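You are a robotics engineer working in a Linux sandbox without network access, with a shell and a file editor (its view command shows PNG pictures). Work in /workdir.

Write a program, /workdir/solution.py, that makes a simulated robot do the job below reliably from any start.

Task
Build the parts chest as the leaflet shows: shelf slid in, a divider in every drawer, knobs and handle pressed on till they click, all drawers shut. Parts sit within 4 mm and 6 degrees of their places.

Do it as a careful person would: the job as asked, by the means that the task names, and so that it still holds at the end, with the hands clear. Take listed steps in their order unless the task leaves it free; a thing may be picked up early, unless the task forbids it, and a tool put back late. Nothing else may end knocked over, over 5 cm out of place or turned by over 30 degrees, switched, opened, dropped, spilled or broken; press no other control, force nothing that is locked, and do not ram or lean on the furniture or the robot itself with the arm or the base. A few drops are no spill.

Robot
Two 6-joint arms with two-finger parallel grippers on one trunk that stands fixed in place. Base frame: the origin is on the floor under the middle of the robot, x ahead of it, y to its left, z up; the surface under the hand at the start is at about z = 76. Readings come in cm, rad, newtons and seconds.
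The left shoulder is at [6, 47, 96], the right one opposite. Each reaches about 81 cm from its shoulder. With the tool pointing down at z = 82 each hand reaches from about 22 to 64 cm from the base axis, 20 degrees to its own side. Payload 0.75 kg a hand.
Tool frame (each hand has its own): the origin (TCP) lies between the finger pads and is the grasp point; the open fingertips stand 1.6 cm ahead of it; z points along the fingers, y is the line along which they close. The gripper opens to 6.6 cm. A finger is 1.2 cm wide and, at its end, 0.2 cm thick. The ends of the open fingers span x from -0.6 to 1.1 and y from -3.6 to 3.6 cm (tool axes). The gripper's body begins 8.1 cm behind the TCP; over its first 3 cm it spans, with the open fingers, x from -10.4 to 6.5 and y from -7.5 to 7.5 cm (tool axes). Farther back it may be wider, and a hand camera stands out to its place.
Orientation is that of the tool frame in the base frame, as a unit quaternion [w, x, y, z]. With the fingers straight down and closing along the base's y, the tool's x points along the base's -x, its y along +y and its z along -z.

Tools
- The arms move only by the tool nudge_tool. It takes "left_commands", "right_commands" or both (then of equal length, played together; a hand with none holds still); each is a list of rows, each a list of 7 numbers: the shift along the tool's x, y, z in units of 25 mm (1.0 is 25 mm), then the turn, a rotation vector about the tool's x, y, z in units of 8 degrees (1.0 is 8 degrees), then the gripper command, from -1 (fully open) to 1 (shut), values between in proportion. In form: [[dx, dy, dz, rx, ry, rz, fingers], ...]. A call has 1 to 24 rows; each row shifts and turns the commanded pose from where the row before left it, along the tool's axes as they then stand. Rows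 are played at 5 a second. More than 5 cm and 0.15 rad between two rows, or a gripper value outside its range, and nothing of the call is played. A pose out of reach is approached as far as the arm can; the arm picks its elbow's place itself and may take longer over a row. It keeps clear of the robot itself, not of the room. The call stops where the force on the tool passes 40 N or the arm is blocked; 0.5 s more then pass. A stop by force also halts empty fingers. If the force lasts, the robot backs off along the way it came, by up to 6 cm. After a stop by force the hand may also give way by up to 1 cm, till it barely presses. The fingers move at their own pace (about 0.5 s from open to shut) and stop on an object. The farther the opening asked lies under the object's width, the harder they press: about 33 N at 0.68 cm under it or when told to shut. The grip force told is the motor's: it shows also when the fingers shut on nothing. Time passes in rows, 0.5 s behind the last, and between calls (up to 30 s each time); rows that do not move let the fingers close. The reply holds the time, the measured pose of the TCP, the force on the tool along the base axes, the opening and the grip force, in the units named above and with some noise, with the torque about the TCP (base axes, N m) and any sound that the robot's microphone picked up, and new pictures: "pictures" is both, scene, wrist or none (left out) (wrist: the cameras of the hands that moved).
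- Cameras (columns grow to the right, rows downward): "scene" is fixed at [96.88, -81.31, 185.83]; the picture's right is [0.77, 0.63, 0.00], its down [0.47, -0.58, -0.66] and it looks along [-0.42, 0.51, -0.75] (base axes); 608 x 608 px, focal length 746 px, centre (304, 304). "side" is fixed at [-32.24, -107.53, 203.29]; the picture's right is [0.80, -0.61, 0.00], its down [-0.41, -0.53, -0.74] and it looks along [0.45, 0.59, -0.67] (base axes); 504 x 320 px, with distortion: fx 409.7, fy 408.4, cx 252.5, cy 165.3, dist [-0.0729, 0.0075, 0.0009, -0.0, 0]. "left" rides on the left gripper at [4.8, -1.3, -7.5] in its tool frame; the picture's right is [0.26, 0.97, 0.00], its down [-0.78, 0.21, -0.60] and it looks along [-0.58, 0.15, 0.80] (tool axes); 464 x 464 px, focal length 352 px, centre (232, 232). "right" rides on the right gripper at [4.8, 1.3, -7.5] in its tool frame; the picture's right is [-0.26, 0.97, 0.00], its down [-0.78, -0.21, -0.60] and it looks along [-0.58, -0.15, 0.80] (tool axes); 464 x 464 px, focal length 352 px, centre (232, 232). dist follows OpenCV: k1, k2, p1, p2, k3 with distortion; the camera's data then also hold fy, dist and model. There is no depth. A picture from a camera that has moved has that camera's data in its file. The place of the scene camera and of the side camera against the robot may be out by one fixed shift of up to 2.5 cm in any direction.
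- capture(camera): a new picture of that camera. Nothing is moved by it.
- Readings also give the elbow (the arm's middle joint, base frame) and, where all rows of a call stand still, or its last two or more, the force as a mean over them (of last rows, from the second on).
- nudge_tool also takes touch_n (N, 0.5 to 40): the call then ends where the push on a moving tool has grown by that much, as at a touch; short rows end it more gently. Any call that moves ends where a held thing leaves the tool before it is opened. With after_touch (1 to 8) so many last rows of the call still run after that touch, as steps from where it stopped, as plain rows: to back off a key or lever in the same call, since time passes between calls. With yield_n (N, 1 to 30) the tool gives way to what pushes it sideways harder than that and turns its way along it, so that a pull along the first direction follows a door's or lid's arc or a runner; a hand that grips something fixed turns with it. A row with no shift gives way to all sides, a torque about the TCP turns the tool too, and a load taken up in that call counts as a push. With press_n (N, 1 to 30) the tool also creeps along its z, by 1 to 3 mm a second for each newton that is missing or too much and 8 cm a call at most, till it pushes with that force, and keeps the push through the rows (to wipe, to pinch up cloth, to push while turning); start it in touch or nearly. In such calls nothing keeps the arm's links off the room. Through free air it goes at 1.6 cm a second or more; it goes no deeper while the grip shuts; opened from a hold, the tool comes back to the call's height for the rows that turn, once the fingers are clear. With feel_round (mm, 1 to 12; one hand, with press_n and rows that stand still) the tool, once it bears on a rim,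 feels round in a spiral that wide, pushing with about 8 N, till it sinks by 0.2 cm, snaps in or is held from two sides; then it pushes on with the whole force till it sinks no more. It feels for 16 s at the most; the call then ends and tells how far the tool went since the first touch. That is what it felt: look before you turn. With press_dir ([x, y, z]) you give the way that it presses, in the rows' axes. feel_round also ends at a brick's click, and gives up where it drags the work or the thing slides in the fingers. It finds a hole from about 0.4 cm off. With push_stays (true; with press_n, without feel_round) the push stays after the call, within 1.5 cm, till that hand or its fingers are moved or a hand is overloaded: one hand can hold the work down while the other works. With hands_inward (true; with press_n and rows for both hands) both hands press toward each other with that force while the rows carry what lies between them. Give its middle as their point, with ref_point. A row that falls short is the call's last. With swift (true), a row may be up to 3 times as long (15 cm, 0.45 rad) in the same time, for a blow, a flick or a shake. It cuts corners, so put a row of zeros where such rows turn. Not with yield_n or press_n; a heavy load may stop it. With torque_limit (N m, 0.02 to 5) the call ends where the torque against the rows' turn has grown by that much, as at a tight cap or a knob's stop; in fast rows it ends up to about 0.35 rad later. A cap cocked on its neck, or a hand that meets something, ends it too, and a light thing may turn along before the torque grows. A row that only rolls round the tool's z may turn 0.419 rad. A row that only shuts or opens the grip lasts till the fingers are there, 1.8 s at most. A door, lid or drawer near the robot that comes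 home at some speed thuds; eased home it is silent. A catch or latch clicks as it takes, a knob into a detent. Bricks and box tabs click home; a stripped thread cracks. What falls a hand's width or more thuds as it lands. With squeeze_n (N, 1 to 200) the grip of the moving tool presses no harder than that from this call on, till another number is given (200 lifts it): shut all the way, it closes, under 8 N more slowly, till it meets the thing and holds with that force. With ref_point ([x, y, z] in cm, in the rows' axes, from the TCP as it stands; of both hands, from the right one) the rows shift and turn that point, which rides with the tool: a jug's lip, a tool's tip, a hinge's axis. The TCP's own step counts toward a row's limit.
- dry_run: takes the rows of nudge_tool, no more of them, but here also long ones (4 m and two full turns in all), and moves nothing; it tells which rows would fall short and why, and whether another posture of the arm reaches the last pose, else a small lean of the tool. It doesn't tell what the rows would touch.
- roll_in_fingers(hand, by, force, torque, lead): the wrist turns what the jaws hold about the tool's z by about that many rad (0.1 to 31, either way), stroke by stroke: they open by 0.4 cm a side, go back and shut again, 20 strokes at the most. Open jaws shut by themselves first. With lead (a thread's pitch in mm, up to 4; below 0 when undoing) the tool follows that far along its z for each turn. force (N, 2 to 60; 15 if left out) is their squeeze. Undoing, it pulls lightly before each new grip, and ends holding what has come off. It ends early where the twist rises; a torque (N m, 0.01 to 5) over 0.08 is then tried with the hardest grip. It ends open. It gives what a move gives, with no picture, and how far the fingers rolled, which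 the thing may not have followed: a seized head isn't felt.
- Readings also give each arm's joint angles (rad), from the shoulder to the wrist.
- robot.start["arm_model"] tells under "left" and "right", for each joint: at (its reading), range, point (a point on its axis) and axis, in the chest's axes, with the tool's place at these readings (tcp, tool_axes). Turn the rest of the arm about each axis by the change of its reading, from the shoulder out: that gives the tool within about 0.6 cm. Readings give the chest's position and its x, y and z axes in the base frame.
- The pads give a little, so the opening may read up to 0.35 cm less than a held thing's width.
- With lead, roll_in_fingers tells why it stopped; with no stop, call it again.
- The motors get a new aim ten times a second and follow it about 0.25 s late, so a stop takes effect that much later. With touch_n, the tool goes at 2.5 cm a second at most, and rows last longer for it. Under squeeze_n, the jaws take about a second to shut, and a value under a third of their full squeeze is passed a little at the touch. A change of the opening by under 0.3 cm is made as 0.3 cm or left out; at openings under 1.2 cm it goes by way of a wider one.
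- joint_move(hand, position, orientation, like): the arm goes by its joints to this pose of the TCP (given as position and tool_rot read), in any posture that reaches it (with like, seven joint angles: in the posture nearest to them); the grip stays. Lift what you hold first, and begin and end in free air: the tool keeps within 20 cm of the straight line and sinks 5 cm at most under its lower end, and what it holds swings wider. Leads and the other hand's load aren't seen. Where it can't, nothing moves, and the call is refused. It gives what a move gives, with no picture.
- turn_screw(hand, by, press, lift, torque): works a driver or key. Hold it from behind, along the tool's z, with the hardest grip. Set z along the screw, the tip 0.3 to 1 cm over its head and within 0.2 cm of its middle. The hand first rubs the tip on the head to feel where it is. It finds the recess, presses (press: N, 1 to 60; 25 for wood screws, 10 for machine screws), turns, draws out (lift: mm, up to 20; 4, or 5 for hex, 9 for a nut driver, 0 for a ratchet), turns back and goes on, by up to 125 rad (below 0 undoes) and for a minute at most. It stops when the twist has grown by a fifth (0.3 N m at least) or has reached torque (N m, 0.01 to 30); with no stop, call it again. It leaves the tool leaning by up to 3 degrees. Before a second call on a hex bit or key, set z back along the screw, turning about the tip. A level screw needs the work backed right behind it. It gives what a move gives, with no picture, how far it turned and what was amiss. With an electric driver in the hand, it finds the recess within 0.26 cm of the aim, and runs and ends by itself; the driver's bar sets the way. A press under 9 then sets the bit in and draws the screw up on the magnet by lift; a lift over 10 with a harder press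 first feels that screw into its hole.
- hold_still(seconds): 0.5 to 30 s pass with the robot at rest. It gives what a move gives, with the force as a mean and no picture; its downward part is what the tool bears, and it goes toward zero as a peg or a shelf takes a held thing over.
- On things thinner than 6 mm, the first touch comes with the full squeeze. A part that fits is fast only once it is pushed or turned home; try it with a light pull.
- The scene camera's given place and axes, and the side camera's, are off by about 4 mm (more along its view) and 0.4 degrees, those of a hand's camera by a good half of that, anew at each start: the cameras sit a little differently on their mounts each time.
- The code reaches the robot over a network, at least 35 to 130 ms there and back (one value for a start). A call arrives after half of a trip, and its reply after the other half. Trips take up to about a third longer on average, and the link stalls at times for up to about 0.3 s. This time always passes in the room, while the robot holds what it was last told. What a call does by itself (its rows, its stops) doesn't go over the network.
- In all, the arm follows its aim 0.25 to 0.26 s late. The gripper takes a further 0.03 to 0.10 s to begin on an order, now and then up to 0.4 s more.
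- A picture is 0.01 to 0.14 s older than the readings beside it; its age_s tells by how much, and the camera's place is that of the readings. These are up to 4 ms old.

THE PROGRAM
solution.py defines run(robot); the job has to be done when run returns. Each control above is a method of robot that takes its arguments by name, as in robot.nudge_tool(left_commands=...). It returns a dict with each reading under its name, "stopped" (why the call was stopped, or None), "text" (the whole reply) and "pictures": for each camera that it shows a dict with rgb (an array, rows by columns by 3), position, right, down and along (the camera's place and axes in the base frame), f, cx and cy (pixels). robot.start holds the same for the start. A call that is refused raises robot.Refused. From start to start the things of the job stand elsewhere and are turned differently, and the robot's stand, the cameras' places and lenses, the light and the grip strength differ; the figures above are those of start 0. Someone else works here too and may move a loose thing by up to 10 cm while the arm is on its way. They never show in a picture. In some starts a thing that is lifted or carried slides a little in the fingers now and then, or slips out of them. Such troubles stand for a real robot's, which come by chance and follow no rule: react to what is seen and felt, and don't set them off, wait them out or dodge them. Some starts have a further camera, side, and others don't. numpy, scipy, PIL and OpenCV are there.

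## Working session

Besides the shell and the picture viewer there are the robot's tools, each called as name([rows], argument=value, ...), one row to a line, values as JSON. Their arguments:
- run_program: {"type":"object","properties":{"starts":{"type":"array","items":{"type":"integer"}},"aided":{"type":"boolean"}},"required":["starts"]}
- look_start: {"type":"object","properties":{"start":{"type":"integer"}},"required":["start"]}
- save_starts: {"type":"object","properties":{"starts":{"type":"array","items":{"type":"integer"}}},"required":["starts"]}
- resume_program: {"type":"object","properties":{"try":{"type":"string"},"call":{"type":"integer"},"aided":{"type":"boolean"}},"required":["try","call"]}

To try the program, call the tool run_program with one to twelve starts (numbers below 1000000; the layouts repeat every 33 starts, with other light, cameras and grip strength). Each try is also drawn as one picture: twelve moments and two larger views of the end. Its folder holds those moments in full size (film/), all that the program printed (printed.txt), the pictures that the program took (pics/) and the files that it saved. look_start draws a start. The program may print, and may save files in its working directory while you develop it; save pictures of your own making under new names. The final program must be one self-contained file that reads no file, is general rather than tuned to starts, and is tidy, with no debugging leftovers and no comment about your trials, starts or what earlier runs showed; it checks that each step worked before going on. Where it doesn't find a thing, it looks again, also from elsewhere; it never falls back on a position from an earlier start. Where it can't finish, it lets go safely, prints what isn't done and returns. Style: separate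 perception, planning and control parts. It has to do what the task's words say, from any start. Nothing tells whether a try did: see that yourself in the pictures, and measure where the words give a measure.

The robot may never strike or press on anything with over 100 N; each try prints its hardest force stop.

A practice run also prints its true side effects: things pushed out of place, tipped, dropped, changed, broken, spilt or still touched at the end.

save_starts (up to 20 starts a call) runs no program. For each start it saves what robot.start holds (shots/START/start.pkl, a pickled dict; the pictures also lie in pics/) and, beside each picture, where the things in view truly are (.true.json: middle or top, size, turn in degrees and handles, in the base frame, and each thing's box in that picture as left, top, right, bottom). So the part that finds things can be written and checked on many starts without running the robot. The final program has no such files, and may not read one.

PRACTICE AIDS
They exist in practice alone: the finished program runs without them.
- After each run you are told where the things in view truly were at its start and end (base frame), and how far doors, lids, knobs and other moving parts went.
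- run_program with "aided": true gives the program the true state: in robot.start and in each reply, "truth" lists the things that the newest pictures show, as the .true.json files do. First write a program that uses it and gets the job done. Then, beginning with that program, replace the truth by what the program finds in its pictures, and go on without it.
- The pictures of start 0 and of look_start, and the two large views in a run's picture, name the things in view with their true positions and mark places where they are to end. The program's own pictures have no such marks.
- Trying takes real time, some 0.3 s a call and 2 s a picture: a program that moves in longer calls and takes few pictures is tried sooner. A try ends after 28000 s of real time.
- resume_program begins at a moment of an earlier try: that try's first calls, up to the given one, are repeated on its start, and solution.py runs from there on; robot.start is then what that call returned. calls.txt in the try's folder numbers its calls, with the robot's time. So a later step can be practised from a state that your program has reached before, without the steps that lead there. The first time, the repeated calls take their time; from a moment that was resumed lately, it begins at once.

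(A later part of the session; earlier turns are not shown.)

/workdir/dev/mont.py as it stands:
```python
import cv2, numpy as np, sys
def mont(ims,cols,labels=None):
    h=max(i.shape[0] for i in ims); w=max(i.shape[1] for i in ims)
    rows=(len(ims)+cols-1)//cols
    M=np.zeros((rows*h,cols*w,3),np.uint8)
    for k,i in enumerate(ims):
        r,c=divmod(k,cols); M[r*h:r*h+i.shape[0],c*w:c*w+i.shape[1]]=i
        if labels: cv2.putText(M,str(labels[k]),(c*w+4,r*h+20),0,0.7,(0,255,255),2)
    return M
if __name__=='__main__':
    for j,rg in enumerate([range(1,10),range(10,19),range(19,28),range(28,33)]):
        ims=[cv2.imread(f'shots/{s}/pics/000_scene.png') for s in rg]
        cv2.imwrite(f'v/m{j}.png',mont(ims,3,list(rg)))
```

```bash
cd /workdir/dev; cat lib.py sub.py lg.sh; cat src/30* 
```

```text
import os
os.environ.setdefault('OPENBLAS_NUM_THREADS','1')
import glob,pickle,time,sys,json
for _f in sorted(glob.glob('/workdir/dev/src/*.py')): exec(compile(open(_f).read(),_f,'exec'))
from mont import mont
np.set_printoptions(precision=2,suppress=True,linewidth=200)
def start_of(s): return pickle.load(open(f'/workdir/shots/{s%33}/start.pkl','rb'))
def log_views(d,arms):
    V=[]
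    for l in pickle.load(open(d+'/log.pkl','rb')):
        c=l['side']; rep=l['rep']
        if c in rep['pictures']: V.append(View(rep['pictures'][c],arms[c],arms[c].motor_angles(rep),rep[c+'_opening']))
    return V
def load_run(d):
    D=pickle.load(open(d+'/dump.pkl','rb')); s=int(d.rstrip('/').split('start')[-1])
    arms={k:Arm(k,start_of(s)) for k in SIDES}
    for k in arms: arms[k].set_calibration(D['cal'][k])
    V={}
    for tag,L in D['saved'].items():
        V[tag]=[]
        for e in L:
            rgb=cv2.imdecode(e['png'],1); pic=dict(rgb=rgb,f=e['f'],cx=rgb.shape[1]/2,cy=rgb.shape[0]/2)
            if e['side']: v=View(pic,arms[e['side']],e['motors'],e['opening'])
            else:
                C=e['camera']; v=View(dict(pic,right=C[:3,0],down=C[:3,1],along=C[:3,2],position=C[:3,3]))
            v.call=e['call']; V[tag].append(v)
    for k,a in arms.items():
        if 'white' in D: a.bench_colour=D['white'][k]
        elif 'tour' in V: a.bench_colour=bench_colour([v for v in V['tour'] if v.arm is a])
    return D,arms,V
def bgr(v,scale=1,gamma=1):
    im=(255*(v.rgb[...,::-1]/255.)**gamma).astype(np.uint8)
    return cv2.resize(im,None,fx=scale,fy=scale,interpolation=cv2.INTER_CUBIC) if scale!=1 else im.copy()
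def flip(im): return cv2.rotate(im,cv2.ROTATE_180)
def rect(v,o,u,w,ur,wr,ppc=60,gamma=1,grid=True,gain=1):
    """picture of the plane o+a*u+b*w; a to the right, b upward"""
    o,u,w=map(lambda a:np.array(a,float),(o,u,w))
    a=np.arange(ur[0],ur[1],1/ppc); b=np.arange(wr[1],wr[0],-1/ppc)
    P=o+a[None,:,None]*u+b[:,None,None]*w
    px,_=v.project(P)
    im=cv2.remap(np.clip(bgr(v,1,gamma)*float(gain),0,255).astype(np.uint8),px[...,0].astype(np.float32),px[...,1].astype(np.float32),cv2.INTER_CUBIC)
    if grid:
        for x in np.arange(np.ceil(ur[0]),ur[1]):
            for y in np.arange(np.ceil(wr[0]),wr[1]):
                c=(int(round((x-ur[0])*ppc)),int(round((wr[1]-y)*ppc)))
                cv2.drawMarker(im,c,(255,255,0) if x and y else (0,0,255),cv2.MARKER_CROSS,7,1)
    return im
def draw(v,placed,scale=2,gamma=.8,im=None,mask=False,others=()):
    im=bgr(v,scale,gamma) if im is None else im
    if mask:
        for c in cv2.findContours(cv2.resize(v.clear,None,fx=scale,fy=scale,interpolation=0),cv2.RETR_LIST,cv2.CHAIN_APPROX_SIMPLE)[0]: cv2.polylines(im,[c],True,(255,0,255),1)
    for sh,F in placed:
        P,S=seen_pieces(sh,F,v,Solids([(sh,F)]*sh.opaque+list(others)))
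        for a,b in zip(v.project(P-S*.3)[0],v.project(P+S*.3)[0]):
            cv2.line(im,tuple(((a+.5)*scale*16-8).astype(int).tolist()),tuple(((b+.5)*scale*16-8).astype(int).tolist()),(0,255,255),1,cv2.LINE_AA,4)
    return im
def desc(F): return np.r_[F[:3,3],yaw_of(F)/DEG,np.degrees(np.arccos(np.clip(F[2,2],-1,1)))]
def crop(v,p,half=8,size=280,placed=(),gamma=.9,others=()):
    """crop around 3D point p, about +-half cm"""
    c,d=v.project(np.array(p,float)); r=half*v.focal/d; k=size/(2*r)
    M=np.array([[k,0,size/2-k*c[0]],[0,k,size/2-k*c[1]]])
    im=cv2.warpAffine(bgr(v,1,gamma),M,(size,size),flags=cv2.INTER_CUBIC)
    for sh,F in placed:
        P,S=seen_pieces(sh,F,v,Solids([(sh,F)]*sh.opaque+list(others)))
        for a,b in zip(v.project(P-S*.25)[0],v.project(P+S*.25)[0]):
            cv2.line(im,tuple(((a*k+M[:,2])*16).astype(int).tolist()),tuple(((b*k+M[:,2])*16).astype(int).tolist()),(0,255,255),1,cv2.LINE_AA,4)
    return flip(im)
SHAPES={s.name:s for s in list(globals().values()) if isinstance(s,Shape)}
def things_of(d): return [(SHAPES[n],F) for n,F in pickle.load(open(d+'/things.pkl','rb'))]
def yaw_of(frame): return math.atan2(frame[1, 0], frame[0, 0])
def wrap(angle): return (angle + math.pi) % (2 * math.pi) - math.pi
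def dd(A,B):
    d=difference(np.eye(4),inverse(A)@B); return np.r_[d[:3],d[3:]/DEG].round(2)
log=shot=keep=report=extras=true_offset=lambda *a:None
def where():
    import traceback
    return '>'.join(f.name for f in traceback.extract_tb(sys.exc_info()[2])[1:])
def sub(f,a,b,n=1):
    f='/workdir/dev/'+f; s=open(f).read(); assert a in s,(f,a); open(f,'w').write(s.replace(a,b,n))
#!/bin/bash
# lg.sh RUN [grep -v pattern]
cat /workdir/runs/$1*/log.txt | grep -v "at grip\|closed${2:+\|$2}" | sed 's/  */ /g;s/\[ /[/g;s/ \]/]/g;s/-0\. /0 /g;s/0\. /0 /g;s/ None$//' | cut -c1-${W:-150}
# ---------------------------------------------------------------------------
# Perception: pictures and self-calibration
# ---------------------------------------------------------------------------


STUFFS = ("bench", "steel", "wood", "red", "green")


class View:
    """One picture of a hand's camera; its place and colours follow that arm's calibration."""

    def __init__(self, picture, arm, motors, opening):
        self.rgb = picture["rgb"]
        self.focal = picture["f"]
        self.centre = np.array([picture["cx"], picture["cy"]]) - 0.5
        self.arm, self.motors, self.opening = arm, motors, opening
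        self.update()

    def update(self):
        self.tool = self.arm.forward(self.motors + self.arm.offsets)
        self.camera = self.tool @ self.arm.mount

    def tones(self):
        """Lightness, warmth and greenness on a log scale, in which a change counts alike in light and shade."""
        balanced = cv2.transform(self.rgb.astype(np.float32), np.c_[np.diag(1 / self.arm.bench_colour), [16] * 3])
        logs = cv2.log(cv2.GaussianBlur(balanced, (0, 0), 0.7))
        return cv2.transform(logs, np.array([[1 / 3, 1 / 3, 1 / 3], [1.5, 0, -1.5], [-1, 2, -1]]))

    def stuffs(self):
        """For each stuff, how much each pixel looks like it, from 0 to 255."""
        light, warm, green = cv2.split(cv2.blur(self.tones, (3, 3)))
        leafy = ramp(green, 0.09, 0.17) * ramp(warm, 0.1, -0.05)
        layers = (ramp(np.abs(warm), 0.17, 0.1) * ramp(np.abs(green), 0.07, 0.04) * ramp(light, 3.7, 4.1),
                  ramp(warm, -0.1, -0.3) * (1 - leafy), ramp(warm, 0.2, 0.4) * ramp(green, -0.12, -0.02),
                  ramp(green, -0.15, -0.35), leafy)
        return {name: (255 * layer).astype(np.uint8) for name, layer in zip(STUFFS, layers)}

    def clear(self):
        """The pixels that the hand's own fingers leave free."""
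        mask = np.ones(self.rgb.shape[:2], np.uint8)
        for side, index in itertools.product((1, -1), range(len(FINGER) - 1)):
            corners = np.vstack([finger_corners(FINGER[index + k], self.opening, side) for k in (0, 1)])
            pixels, depths = self.project(apply(self.tool, corners))
            hull = cv2.convexHull(np.clip(pixels[depths > 0.2], -9000, 9000).astype(np.int32))
            cv2.fillConvexPoly(mask, hull, 0)
        return cv2.erode(mask, np.ones((9, 9), np.uint8), borderValue=0)

    def sample(self, image, points):
        cells = np.clip(self.project(points)[0] + 0.5, 0, np.array(image.shape[1::-1]) - 1).astype(int)
        return image[cells[..., 1], cells[..., 0]]

    def shows(self, points):
        return (self.project(points)[1] > 1) & (self.sample(self.clear, points) > 0)

    def shows_in_hand(self, points):
        """Which points lie between the fingers with neither finger before them."""
        local, eye = apply(inverse(self.tool), points), self.arm.mount[:3, 3]
        x, y, z = (local + np.linspace(0.01, 0.6, 25)[:, None, None] * (eye - local)).T
        low, high, inner, _ = (np.interp(-z, -FINGER[:, 0], column) for column in FINGER.T[1:])
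        blocked = (z < 1.7) & (x > low - 0.1) & (x < high + 0.1) & (np.abs(y) > self.opening / 2 + inner - 0.02)
        return (np.abs(local[:, 1]) < self.opening / 2 + 0.3) & (np.abs(local[:, 2]) < 5) & ~blocked.any(1)

    def project(self, points):
        """Pixels and depths of points in the base frame."""
        local = (np.asarray(points, float) - self.camera[:3, 3]) @ self.camera[:3, :3]
        depth = local[..., 2]
        return local[..., :2] / np.maximum(depth, 1e-3)[..., None] * self.focal + self.centre, depth

    def rays(self, pixels):
        flat = (np.asarray(pixels, float) - self.centre) / self.focal
        return flat @ self.camera[:3, :2].T + self.camera[:3, 2]

    def on_level(self, pixels, z):
        rays = self.rays(pixels)
        return self.camera[:3, 3] + rays * ((z - self.camera[2, 3]) / np.minimum(rays[..., 2:], -1e-3))

    def level_homography(self, corner, cell, z):
        """From the cells of a level grid (columns along x, rows along y) to pixels."""
        lens = np.array([[self.focal, 0, self.centre[0]], [0, self.focal, self.centre[1]], [0, 0, 1]])
        origin = np.array([corner[0], corner[1], z]) - self.camera[:3, 3]
        return lens @ self.camera[:3, :3].T @ np.c_[X * cell, Y * cell, origin]


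def warp(image, homography, size):
    return cv2.warpPerspective(image, homography, size, flags=cv2.INTER_LINEAR | cv2.WARP_INVERSE_MAP)


def bench_colour(views):
    """The bench's colour in one camera's pictures: the commonest among the bright pixels."""
    pixels = np.vstack([view.rgb[::6, ::6][view.clear[::6, ::6] > 0] for view in views]).astype(float)
    logs = np.log(pixels[(pixels.mean(1) > 90) & (pixels.max(1) < 250)] + 1)
    logs -= logs.mean(1, keepdims=True)
    colour = np.median(logs, axis=0)
    for _ in range(5):
        colour = logs[np.linalg.norm(logs - colour, axis=1) < 0.05].mean(0)
    return np.exp(colour)


def bench_features(view, cell=0.1, size=520):
    """Pixels, places and descriptors of the specks on the bench, found in a view from straight above."""
    middle = view.on_level(view.centre, TABLE_Z)[:2]
    corner = middle - cell * size / 2
    corner[0] = max(corner[0], 35.0)
    homography = view.level_homography(corner, cell, TABLE_Z)
    grey = cv2.cvtColor(view.rgb, cv2.COLOR_RGB2GRAY)
    top = warp(grey, homography, (size, size))
    mask = cv2.erode((top > 0.4 * np.percentile(grey, 80)).astype(np.uint8), np.ones((9, 9), np.uint8))
    keys, descriptors = cv2.SIFT_create(900, contrastThreshold=0.008).detectAndCompute(top, mask)
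    if descriptors is None:
        return np.zeros((0, 2)), np.zeros((0, 2)), np.zeros((0, 128), np.float32)
    cells = np.array([key.pt for key in keys]) - 0.25
    places = corner + cells * cell
    near = np.linalg.norm(places - view.camera[:2, 3], axis=1) < 1.7 * (view.camera[2, 3] - TABLE_Z)
    return cv2.perspectiveTransform(cells[None], homography)[0][near], places[near], descriptors[near]


def match_features(first, second, reach=7.0):
    """Indices of the features that two views share on one plane."""
    (_, places_a, a), (_, places_b, b) = first, second
    if min(len(a), len(b)) < 12:
        return None
    keep_a = np.flatnonzero(np.all((places_a > places_b.min(0) - 3) & (places_a < places_b.max(0) + 3), 1))
    keep_b = np.flatnonzero(np.all((places_b > places_a.min(0) - 3) & (places_b < places_a.max(0) + 3), 1))
    if min(len(keep_a), len(keep_b)) < 30:
        return None
    pairs = np.array([(keep_a[best.queryIdx], keep_b[best.trainIdx])
                      for best, other in cv2.BFMatcher().knnMatch(a[keep_a], b[keep_b], 2)
                      if best.distance < 0.8 * other.distance], int).reshape(-1, 2)
    pairs = pairs[np.linalg.norm(places_a[pairs[:, 0]] - places_b[pairs[:, 1]], axis=1) < reach]
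    if len(pairs) < 10:
        return None
    _, agree = cv2.findHomography(places_a[pairs[:, 0]], places_b[pairs[:, 1]], cv2.RANSAC, 0.2)
    return pairs[agree.ravel() > 0] if agree is not None and agree.sum() >= 10 else None


def bench_point_slopes(view, pixels):
    """Where pixels meet the bench, how that moves with the arm's calibration, and how far off it is."""
    eye = view.camera[:3, 3]
    points = view.on_level(pixels, TABLE_Z)
    rays = points - eye
    twists = np.zeros((6, 12))
    twists[:, :6] = view.arm.jacobian(view.motors + view.arm.offsets, eye)
    twists[:3, 6:9] = twists[3:, 9:] = view.tool[:3, :3]
    moves = twists[:3].T + cross(twists[3:].T[None], rays[:, None])
    slopes = moves[..., :2] - moves[..., 2:] * (rays[:, :2] / rays[:, 2:])[:, None]
    return points[:, :2], slopes.transpose(0, 2, 1), np.sum(rays ** 2, 1) / -rays[:, 2]


def calibrate(arms, views):
    """Finds both arms' joint offsets and camera mounts so that their views of the bench agree.

    Returns the typical disagreement that is left, in cm, and the number of agreeing points.
    """
    features = [bench_features(view) for view in views]
    links = []
    for i, j in itertools.combinations(range(len(views)), 2):
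        pairs = match_features(features[i], features[j])
        if pairs is not None:
            links.append((i, j, features[i][0][pairs[:, 0]], features[j][0][pairs[:, 1]]))
    if not links:
        return math.inf, 0
    spread = np.tile(np.r_[np.array([1.5, 0.6, 0.8, 3, 3, 4]) * DEG, [0.25] * 3, [0.2 * DEG] * 3], 2)
    values = np.concatenate([arms[side].calibration for side in SIDES])
    for step in range(16):
        normal, pull, gaps = np.diag(spread ** -2.0), -values / spread ** 2, []
        for i, j, pixels_i, pixels_j in links:
            rows, miss, distance = np.zeros((len(pixels_i), 2, 24)), 0.0, 0.0
            for view, pixels, sign in ((views[i], pixels_i, 1), (views[j], pixels_j, -1)):
                points, slopes, far = bench_point_slopes(view, pixels)
                first = 12 * SIDES.index(view.arm.side)
                rows[:, :, first:first + 12] += sign * slopes
                miss, distance = miss + sign * points, distance + far
            gap = np.linalg.norm(miss, axis=1)
            noise = max(0.001, 0.04 * 0.6 ** step) * distance
            weights = np.repeat(1 / (noise ** 2 + gap ** 2) / (1 + len(gap) / 25), 2)
            rows = rows.reshape(-1, 24)
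            normal += rows.T @ (rows * weights[:, None])
            pull -= rows.T @ (weights * miss.ravel())
            gaps.append(gap)
        values = values + np.linalg.solve(normal, pull)
        for index, side in enumerate(SIDES):
            arms[side].set_calibration(values[12 * index:12 * index + 12])
        for view in views:
            view.update()
    gaps = np.concatenate(gaps)
    return float(np.median(gaps)), int(np.sum(gaps < 0.15))
```

```bash
cd /workdir/dev; cat src/45*; cat t_chk.py
```

```text
# ---------------------------------------------------------------------------
# Perception: finding things by their colour in charts of the bench
# ---------------------------------------------------------------------------

WHOLE_BENCH = np.array([(30.0, -76.0), (86.0, 68.0)])


class Chart:
    """Several views laid over each other on a level grid; columns run along x and rows along y."""

    def __init__(self, views, area=WHOLE_BENCH, cell=0.35):
        self.views, self.corner, self.cell = views, np.array(area[0], float), cell
        self.size = tuple(int(count) for count in (area[1] - self.corner) / cell)
        self.places = self.corner + cell * np.stack(np.meshgrid(*map(np.arange, self.size)), -1)

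    def cell_at(self, frame):
        return tuple(np.round((frame[:2, 3] - self.corner) / self.cell).astype(int)[::-1])

    def share(self, stuff, height, prior=0.0):
        """How far the views agree that each cell at a height shows a stuff, and the weight of those views."""
        total, weight = np.zeros((2, *self.size[::-1]), np.float32)
        for view in self.views:
            homography = view.level_homography(self.corner, self.cell, TABLE_Z + height)
            columns, rows = (np.arange(count, dtype=np.float32) for count in self.size)
            depth = (homography[2, 0] * columns + homography[2, 2]).astype(np.float32) \
                + (homography[2, 1] * rows).astype(np.float32)[:, None]
            usable = view.clear if stuff == "green" else view.clear & (view.stuffs["green"] < 128)
            layers = warp(cv2.merge([view.stuffs[stuff] * usable, usable * 255]), homography, self.size)
            sharpness = np.where(depth > 1, 30 / np.maximum(depth, 18), 0) ** 3 / 255
            total += sharpness * layers[..., 0]
            weight += sharpness * layers[..., 1]
        return (total + 0.15 * prior) / (weight + 0.15), weight

    def covered(self, outline):
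        cells = np.round((np.asarray(outline)[:, :2] - self.corner) / self.cell * 16).astype(np.int32)
        return cv2.fillConvexPoly(np.zeros(self.size[::-1], np.uint8), cv2.convexHull(cells), 1, shift=4) > 0

    def stencil(self, rectangles, yaw, radius):
        image = np.zeros((2 * radius + 1,) * 2, np.uint8)
        for x0, x1, y0, y1 in rectangles:
            corners = np.array([(x0, y0), (x1, y0), (x1, y1), (x0, y1)]) @ rot_z(yaw)[:2, :2].T
            cv2.fillConvexPoly(image, np.round((corners / self.cell + radius) * 16).astype(np.int32), 255, shift=4)
        return image.astype(np.float32)

    def matches(self, share, inside, around, yaws, apart, most, least=0.3):
        """The best poses and scores of a pattern that has the stuff inside and none around it."""
        radius = int(np.max(np.hypot(*np.abs(np.array(around)).reshape(-1, 2, 2).max(2).T)) / self.cell) + 2
        best, turned = np.full(share.shape, -1, np.float32), np.zeros(share.shape)
        for yaw in yaws:
            core = self.stencil(inside, yaw, radius)
            rim = np.maximum(self.stencil(around, yaw, radius) - cv2.dilate(core, None), 0)
            score = cv2.filter2D(share, -1, core / core.sum() - rim / rim.sum(), borderType=cv2.BORDER_CONSTANT)
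            turned[score > best] = yaw
            best = np.maximum(best, score)
        found = []
        while len(found) < most and best.max() > least:
            cell = np.unravel_index(best.argmax(), best.shape)
            found.append((flat_pose(*self.places[cell], turned[cell]), float(best[cell])))
            best[np.linalg.norm(self.places - self.places[cell], axis=2) < apart] = -1
        return found

    def slabs(self, share, shape, most, least=0.3, rim=1.2, step=7.5):
        """Poses and scores of patches with a shape's outline."""
        x, y = shape.high[:2] - self.cell / 2
        return self.matches(share, [(-x, x, -y, y)], [(-x - rim, x + rim, -y - rim, y + rim)],
                            np.arange(-90, 90, step) * DEG, 1.8 * min(x, y), most, least)


def around(frame, reach):
    return frame[:2, 3] + np.array([[-reach], [reach]])


def nearest_views(views, frame, count):
    """The views that show a place, the closest first."""
    showing = [view for view in views if view.shows(frame[:3, 3] + Z)]
    return sorted(showing, key=lambda view: np.linalg.norm(view.camera[:3, 3] - frame[:3, 3]))[:count]


def footprint(shape, frame, margin=0.0):
    bounds = zip(shape.low - margin, shape.high + margin)
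    return apply(frame, list(itertools.product(*bounds)))[:, :2]


def facing_evidence(thing, frame, views, others):
    """By how many pieces of edge the pictures bear out the marks of the front better than at the other end."""
    marks, chance = (CASE_MARKS, 0.68) if thing.shape is CASE else (DRAWER_MARKS, 0.4)
    for part in thing.parts(DIVIDER) + thing.parts(KNOB):
        marks = marks.joined(part.shape, part.frame[:3, 3])

    def evidence(candidate):
        support, count = edge_support(marks, candidate, views, thing.placed(candidate) + others)
        return (support - chance) * count
    return evidence(frame) - evidence(turned(frame))


def best_fits(fits, least, most=1):
    """The frames of the best supported fits that do not lie on one another."""
    frames = []
    for frame, support, count in sorted(fits, key=lambda fit: 2 / (fit[2] + 1) - fit[1]):
        if support > least and count >= 12 and all(distance(frame, other) > 1.3 for other in frames):
            frames.append(frame)
    return frames[:most]


def aim_knob(views, middle):
    """The fit of a knob that lies on its side near a place: the red body, and the way its steel pin points."""
    chart = Chart(views, around(pose(middle), 2.6), 0.1)
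    red, steel = (chart.share(stuff, middle[2] - TABLE_Z)[0] for stuff in ("red", "steel"))
    centre = middle[:2]
    for reach in (1.6, 1.2):
        weights = red ** 4 * (np.linalg.norm(chart.places - centre, axis=2) < reach) + 1e-9
        centre = np.tensordot(weights, chart.places, 2) / weights.sum()
    offsets = chart.places - centre
    pin = steel ** 2 * (np.abs(np.linalg.norm(offsets, axis=2) - 1.3) < 0.3)
    bearings = np.arctan2(offsets[..., 1], offsets[..., 0])
    yaws = np.arange(0, 360, 6) * DEG
    scores = np.array([np.sum(pin * np.exp(12 * np.cos(bearings - yaw) - 12)) for yaw in yaws])
    peaks = np.flatnonzero((scores >= np.roll(scores, 1)) & (scores >= np.roll(scores, -1)))
    fits = [fit_edges(KNOB, flat_pose(*centre, yaws[peak], middle[2]) @ pose(X * KNOB_LENGTH / 2),
                      views[:3], level_ways(0.12, 7 * DEG), count=160)
            for peak in sorted(peaks, key=lambda index: -scores[index])[:3]]
    return max(fits, key=lambda fit: fit[1])


def redness(views, middle):
    """How far the pictures agree that a knob's red body is at a place, from 0 to 1."""
    chart = Chart(views, around(pose(middle), 0.45), 0.15)
    return float(chart.share("red", middle[2] - TABLE_Z)[0].mean())


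class Finder:
    """Searches views of the bench for things, leaving out the places of those that are known."""

    def __init__(self, views, world):
        self.views, self.world, self.chart = views, world, Chart(views)

    @property
    def known(self):
        return self.world.placed()

    def find(self, shape, most):
        searches = {LEAFLET: self.leaflet, CASE: self.case, DRAWER: self.drawers, SHELF: self.shelf, REST: self.rest,
                    HANDLE: self.handle, KNOB: self.knobs, DIVIDER: self.dividers}
        return searches[shape](most) if shape in searches else self.plank(shape)

    def share(self, stuff, height, without=(), margin=0.8, prior=0.0):
        """A stuff's share in the chart, blank under the leaflet and under known things of some shapes."""
        share = self.chart.share(stuff, height, prior)[0]
        for shape, frame in self.known:
            if shape is LEAFLET:
                share[self.chart.covered(apply(frame, [(x, y, 0) for x in (1, 40) for y in (-24, 24)]))] = 0
            elif shape in without:
                share[self.chart.covered(footprint(shape, frame, margin))] = 0
        return share

    def blockers(self, frame):
        return [entry for entry in self.known if entry[0] in (CASE, DRAWER) and distance(entry[1], frame) > 1.5]

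    def fit(self, shape, frame, ways, count=4, rounds=(1.0, 0.25)):
        views = nearest_views(self.views, frame @ pose(shape.middle), count)
        return fit_edges(shape, frame, views, ways, self.blockers(frame), rounds)

    def faced(self, thing, frame, habit):
        """The frame, turned round if its front shows at the other end; habit favours the way the thing faced."""
        views = self.views if thing.shape is CASE else nearest_views(self.views, frame, 4)
        evidence = facing_evidence(thing, frame, views, self.blockers(frame))
        return frame if evidence + habit * frame[:3, 0] @ thing.frame[:3, 0] > 0 else turned(frame)

    def leaflet(self, most):
        share = 1 - self.share("bench", 0.3, prior=0.3) ** 0.5
        found = self.chart.matches(share, [(0, 7, -20.5, 20.5)], [(-4, 7, -25, 25)], np.arange(-30, 31, 3) * DEG, 30, most)
        return [fit_edges(LEAFLET, flat @ pose(axes=rot_y(LEAFLET_LEAN)), self.views, level_ways(0.7, 1.5 * DEG))[0]
                for flat, _ in found]

    def case(self, most):
        found = self.chart.slabs(self.share("green", CASE_TOP, prior=0.6) ** 3, CASE, most)
        return best_fits([self.fit(CASE, flat, level_ways(0.5, 3 * DEG), 8) for flat, _ in found], 0.45)

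    def drawers(self, most):
        share = self.share("steel", DRAWER_TOP, (CASE, DRAWER, SHELF, RACK), 0.3) ** 1.5
        return best_fits([self.fit(DRAWER, flat, level_ways(0.3, 4 * DEG))
                          for flat, _ in self.chart.slabs(share, DRAWER, most + 4, rim=0.9)], 0.55, most)

    def shelf(self, most):
        """The shelf may lie on the bench, on its rest or aslant with one edge on each."""
        ways = level_ways(0.4, 3 * DEG) + tilting_ways(0.3, 4 * DEG)
        starts = [pose(Z * 0.2), pose(Z * 1.6)] + [pose(Z * height, rotation(sign * tilt * DEG * axis)) for sign in (1, -1)
                                                  for height, tilt, axis in ((0.9, 11, Y), (1.5, 20, Y), (1.0, 7, X))]
        return best_fits([self.fit(SHELF, flat @ start, ways, rounds=(1.0, 0.5, 0.2)) for start in starts for flat, _ in
                          self.chart.slabs(self.share("steel", 1.2, (CASE, DRAWER, RACK)), SHELF, most)], 0.55)

    def handle(self, most):
        """The handle lies on its side or stands on its pins."""
        fits, bar = [], (-0.2, 0.2, -3.2, 3.2)
        for stance, bars in ((HANDLE_LYING, [bar, (0.5, 2.6, 3.8, 4.2), (0.5, 2.6, -4.2, -3.8)]), (HANDLE_STANDING, [bar])):
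            share = np.sqrt(self.share("steel", apply(stance, Z * BAR_Z)[2], (CASE, DRAWER, SHELF, RACK), 0.5))
            wide = cv2.morphologyEx(share, cv2.MORPH_OPEN, np.ones((int(2.2 / self.chart.cell),) * 2))
            found = self.chart.matches(share - wide, bars, [(-1.5, bars[-1][1] + 1.5, -5.4, 5.4)],
                                       np.arange(0, 360, 7.5) * DEG, 3, 3, 0.3)
            fits += [self.fit(HANDLE, flat @ stance, level_ways(0.25, 4 * DEG), 6) for flat, _ in found]
        return best_fits(fits, 0.68, most)

    def knobs(self, most):
        """A knob lies on the bench or on one of the strips."""
        raised = np.any([np.zeros(self.chart.size[::-1], bool)] + [
            self.chart.covered(footprint(*entry)) for entry in self.known if entry[0] in (LONG_STRIP, SHORT_STRIP)], 0)
        heights = KNOB_RADIUS + raised * LONG_STRIP.high[2]
        share = sum(self.share("red", height, (KNOB,), 0.2) * (heights == height) for height in np.unique(heights))
        found = self.chart.matches(share, [(-0.5, 0.5, -0.5, 0.5)], [(-2.2, 2.2, -2.2, 2.2)], [0.0], 1.6, most, 0.4)
        return [aim_knob(nearest_views(self.views, flat, 4), flat[:3, 3] + Z * heights[self.chart.cell_at(flat)])[0]
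                for flat, _ in found]

    def dividers(self, most):
        """The dividers stand in the slots of the rack."""
        taken = [frame for shape, frame in self.known if shape is DIVIDER]
        slots = [rack @ slot for shape, rack in self.known if shape is RACK for slot in SLOTS]
        return best_fits([self.fit(DIVIDER, slot, level_ways(0.1, 1 * DEG)) for slot in slots
                          if all(distance(slot, frame) > 1.6 for frame in taken)], 0.5, most)

    def woodwork(self):
        share = np.sqrt(self.share("wood", 1.3, (LONG_STRIP, RACK, SHORT_STRIP), 1.2, prior=0.1))
        return share * (self.chart.places[..., 1] < 30)

    def plank(self, shape):
        share = self.woodwork()
        if shape is RACK:
            share = cv2.morphologyEx(share, cv2.MORPH_CLOSE, np.ones((4, 4)))
        return [self.fit(shape, flat, level_ways(0.3, 2 * DEG))[0] for flat, _ in self.chart.slabs(share, shape, 1, step=4)]

    def rest(self, most):
        rails = [(-3.8, 3.8, 4.4, 5.7), (-3.8, 3.8, -5.7, -4.4), (-1, 1, -4.4, 4.4)]
        found = self.chart.matches(self.woodwork(), rails, [(-5, 5, -7, 7)], np.arange(-90, 90, 5) * DEG, 9, most, 0.25)
        return [flat for flat, _ in found]

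    def bench_edge(self):
        """The x at which the bench begins."""
        profile = np.median(self.chart.share("bench", 0, prior=0.5)[0], axis=0)
        xs = self.chart.places[0, :, 0]
        return float(np.max(xs[(profile < 0.6) & (xs < 44)], initial=xs[0])) + self.chart.cell

    def clutter(self, edge):
        """Places of whatever else stands on the bench; its height is not known."""
        chart = self.chart
        share, weight = chart.share("bench", 1.0, prior=0.5)
        foreign = (share < 0.3) & (weight > 0.2) & (chart.places[..., 0] > edge + 8)
        for shape, frame in self.known:
            foreign &= ~chart.covered(footprint(shape, frame, 3.5))
            if shape is LEAFLET:
                foreign &= ~chart.covered(apply(frame, [(x, y, 0) for x in (1, 40) for y in (-24, 24)]))
        _, labels, sizes, _ = cv2.connectedComponentsWithStats(foreign.astype(np.uint8))
        return chart.places[foreign & (sizes[labels, cv2.CC_STAT_AREA] * chart.cell ** 2 > 25)]

    def blind_spots(self):
        """Places beside the case that it hides from all the views."""
        chart = self.chart
        blind = chart.share("red", KNOB_RADIUS)[1] < 0.25
        return np.vstack([np.zeros((0, 2))] + [
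            chart.places[blind & chart.covered(footprint(CASE, frame, 9)) & ~chart.covered(footprint(CASE, frame, 1.2))]
            for shape, frame in self.known if shape is CASE])
from t_plan import *
N={'case':CASE,'shelf':SHELF,'steel drawer':DRAWER,'knob':KNOB,'handle':HANDLE}
def truth_of(n):
    T={}
    for f in glob.glob(f'/workdir/shots/{n}/pics/*.true.json')+glob.glob(f'/workdir/shots/{n}/*.true.json'):
        J=json.load(open(f))
        for t in (J['things'] if isinstance(J,dict) else J): T[t['name'],tuple(t.get('centre',t.get('top',())))]=t
    return list(T.values())
if __name__=='__main__':
  for d in dirs(range(33)):
    n=int(d.split('start')[-1])%33; w,_=world_of(d); out=[]; nk=nh=0
    for t in truth_of(n):
        for k,s in N.items():
            if k in t['name'] and 'strip' not in t['name'] and 'rest' not in t['name'] and 'centre' in t:
                e=min([np.linalg.norm((apply(x.frame,s.middle)-t['centre'])[:2]) for x in w.all(s)],default=99); nk+=s is KNOB; nh+=s is HANDLE
                if e>1.9: out.append((k,t['centre'],round(e,1)))
    cnt=[len(w.all(s)) for s in N.values()]
    if out or cnt!=[1,1,6,6,1]: print(n,cnt,nk,nh,out)
```

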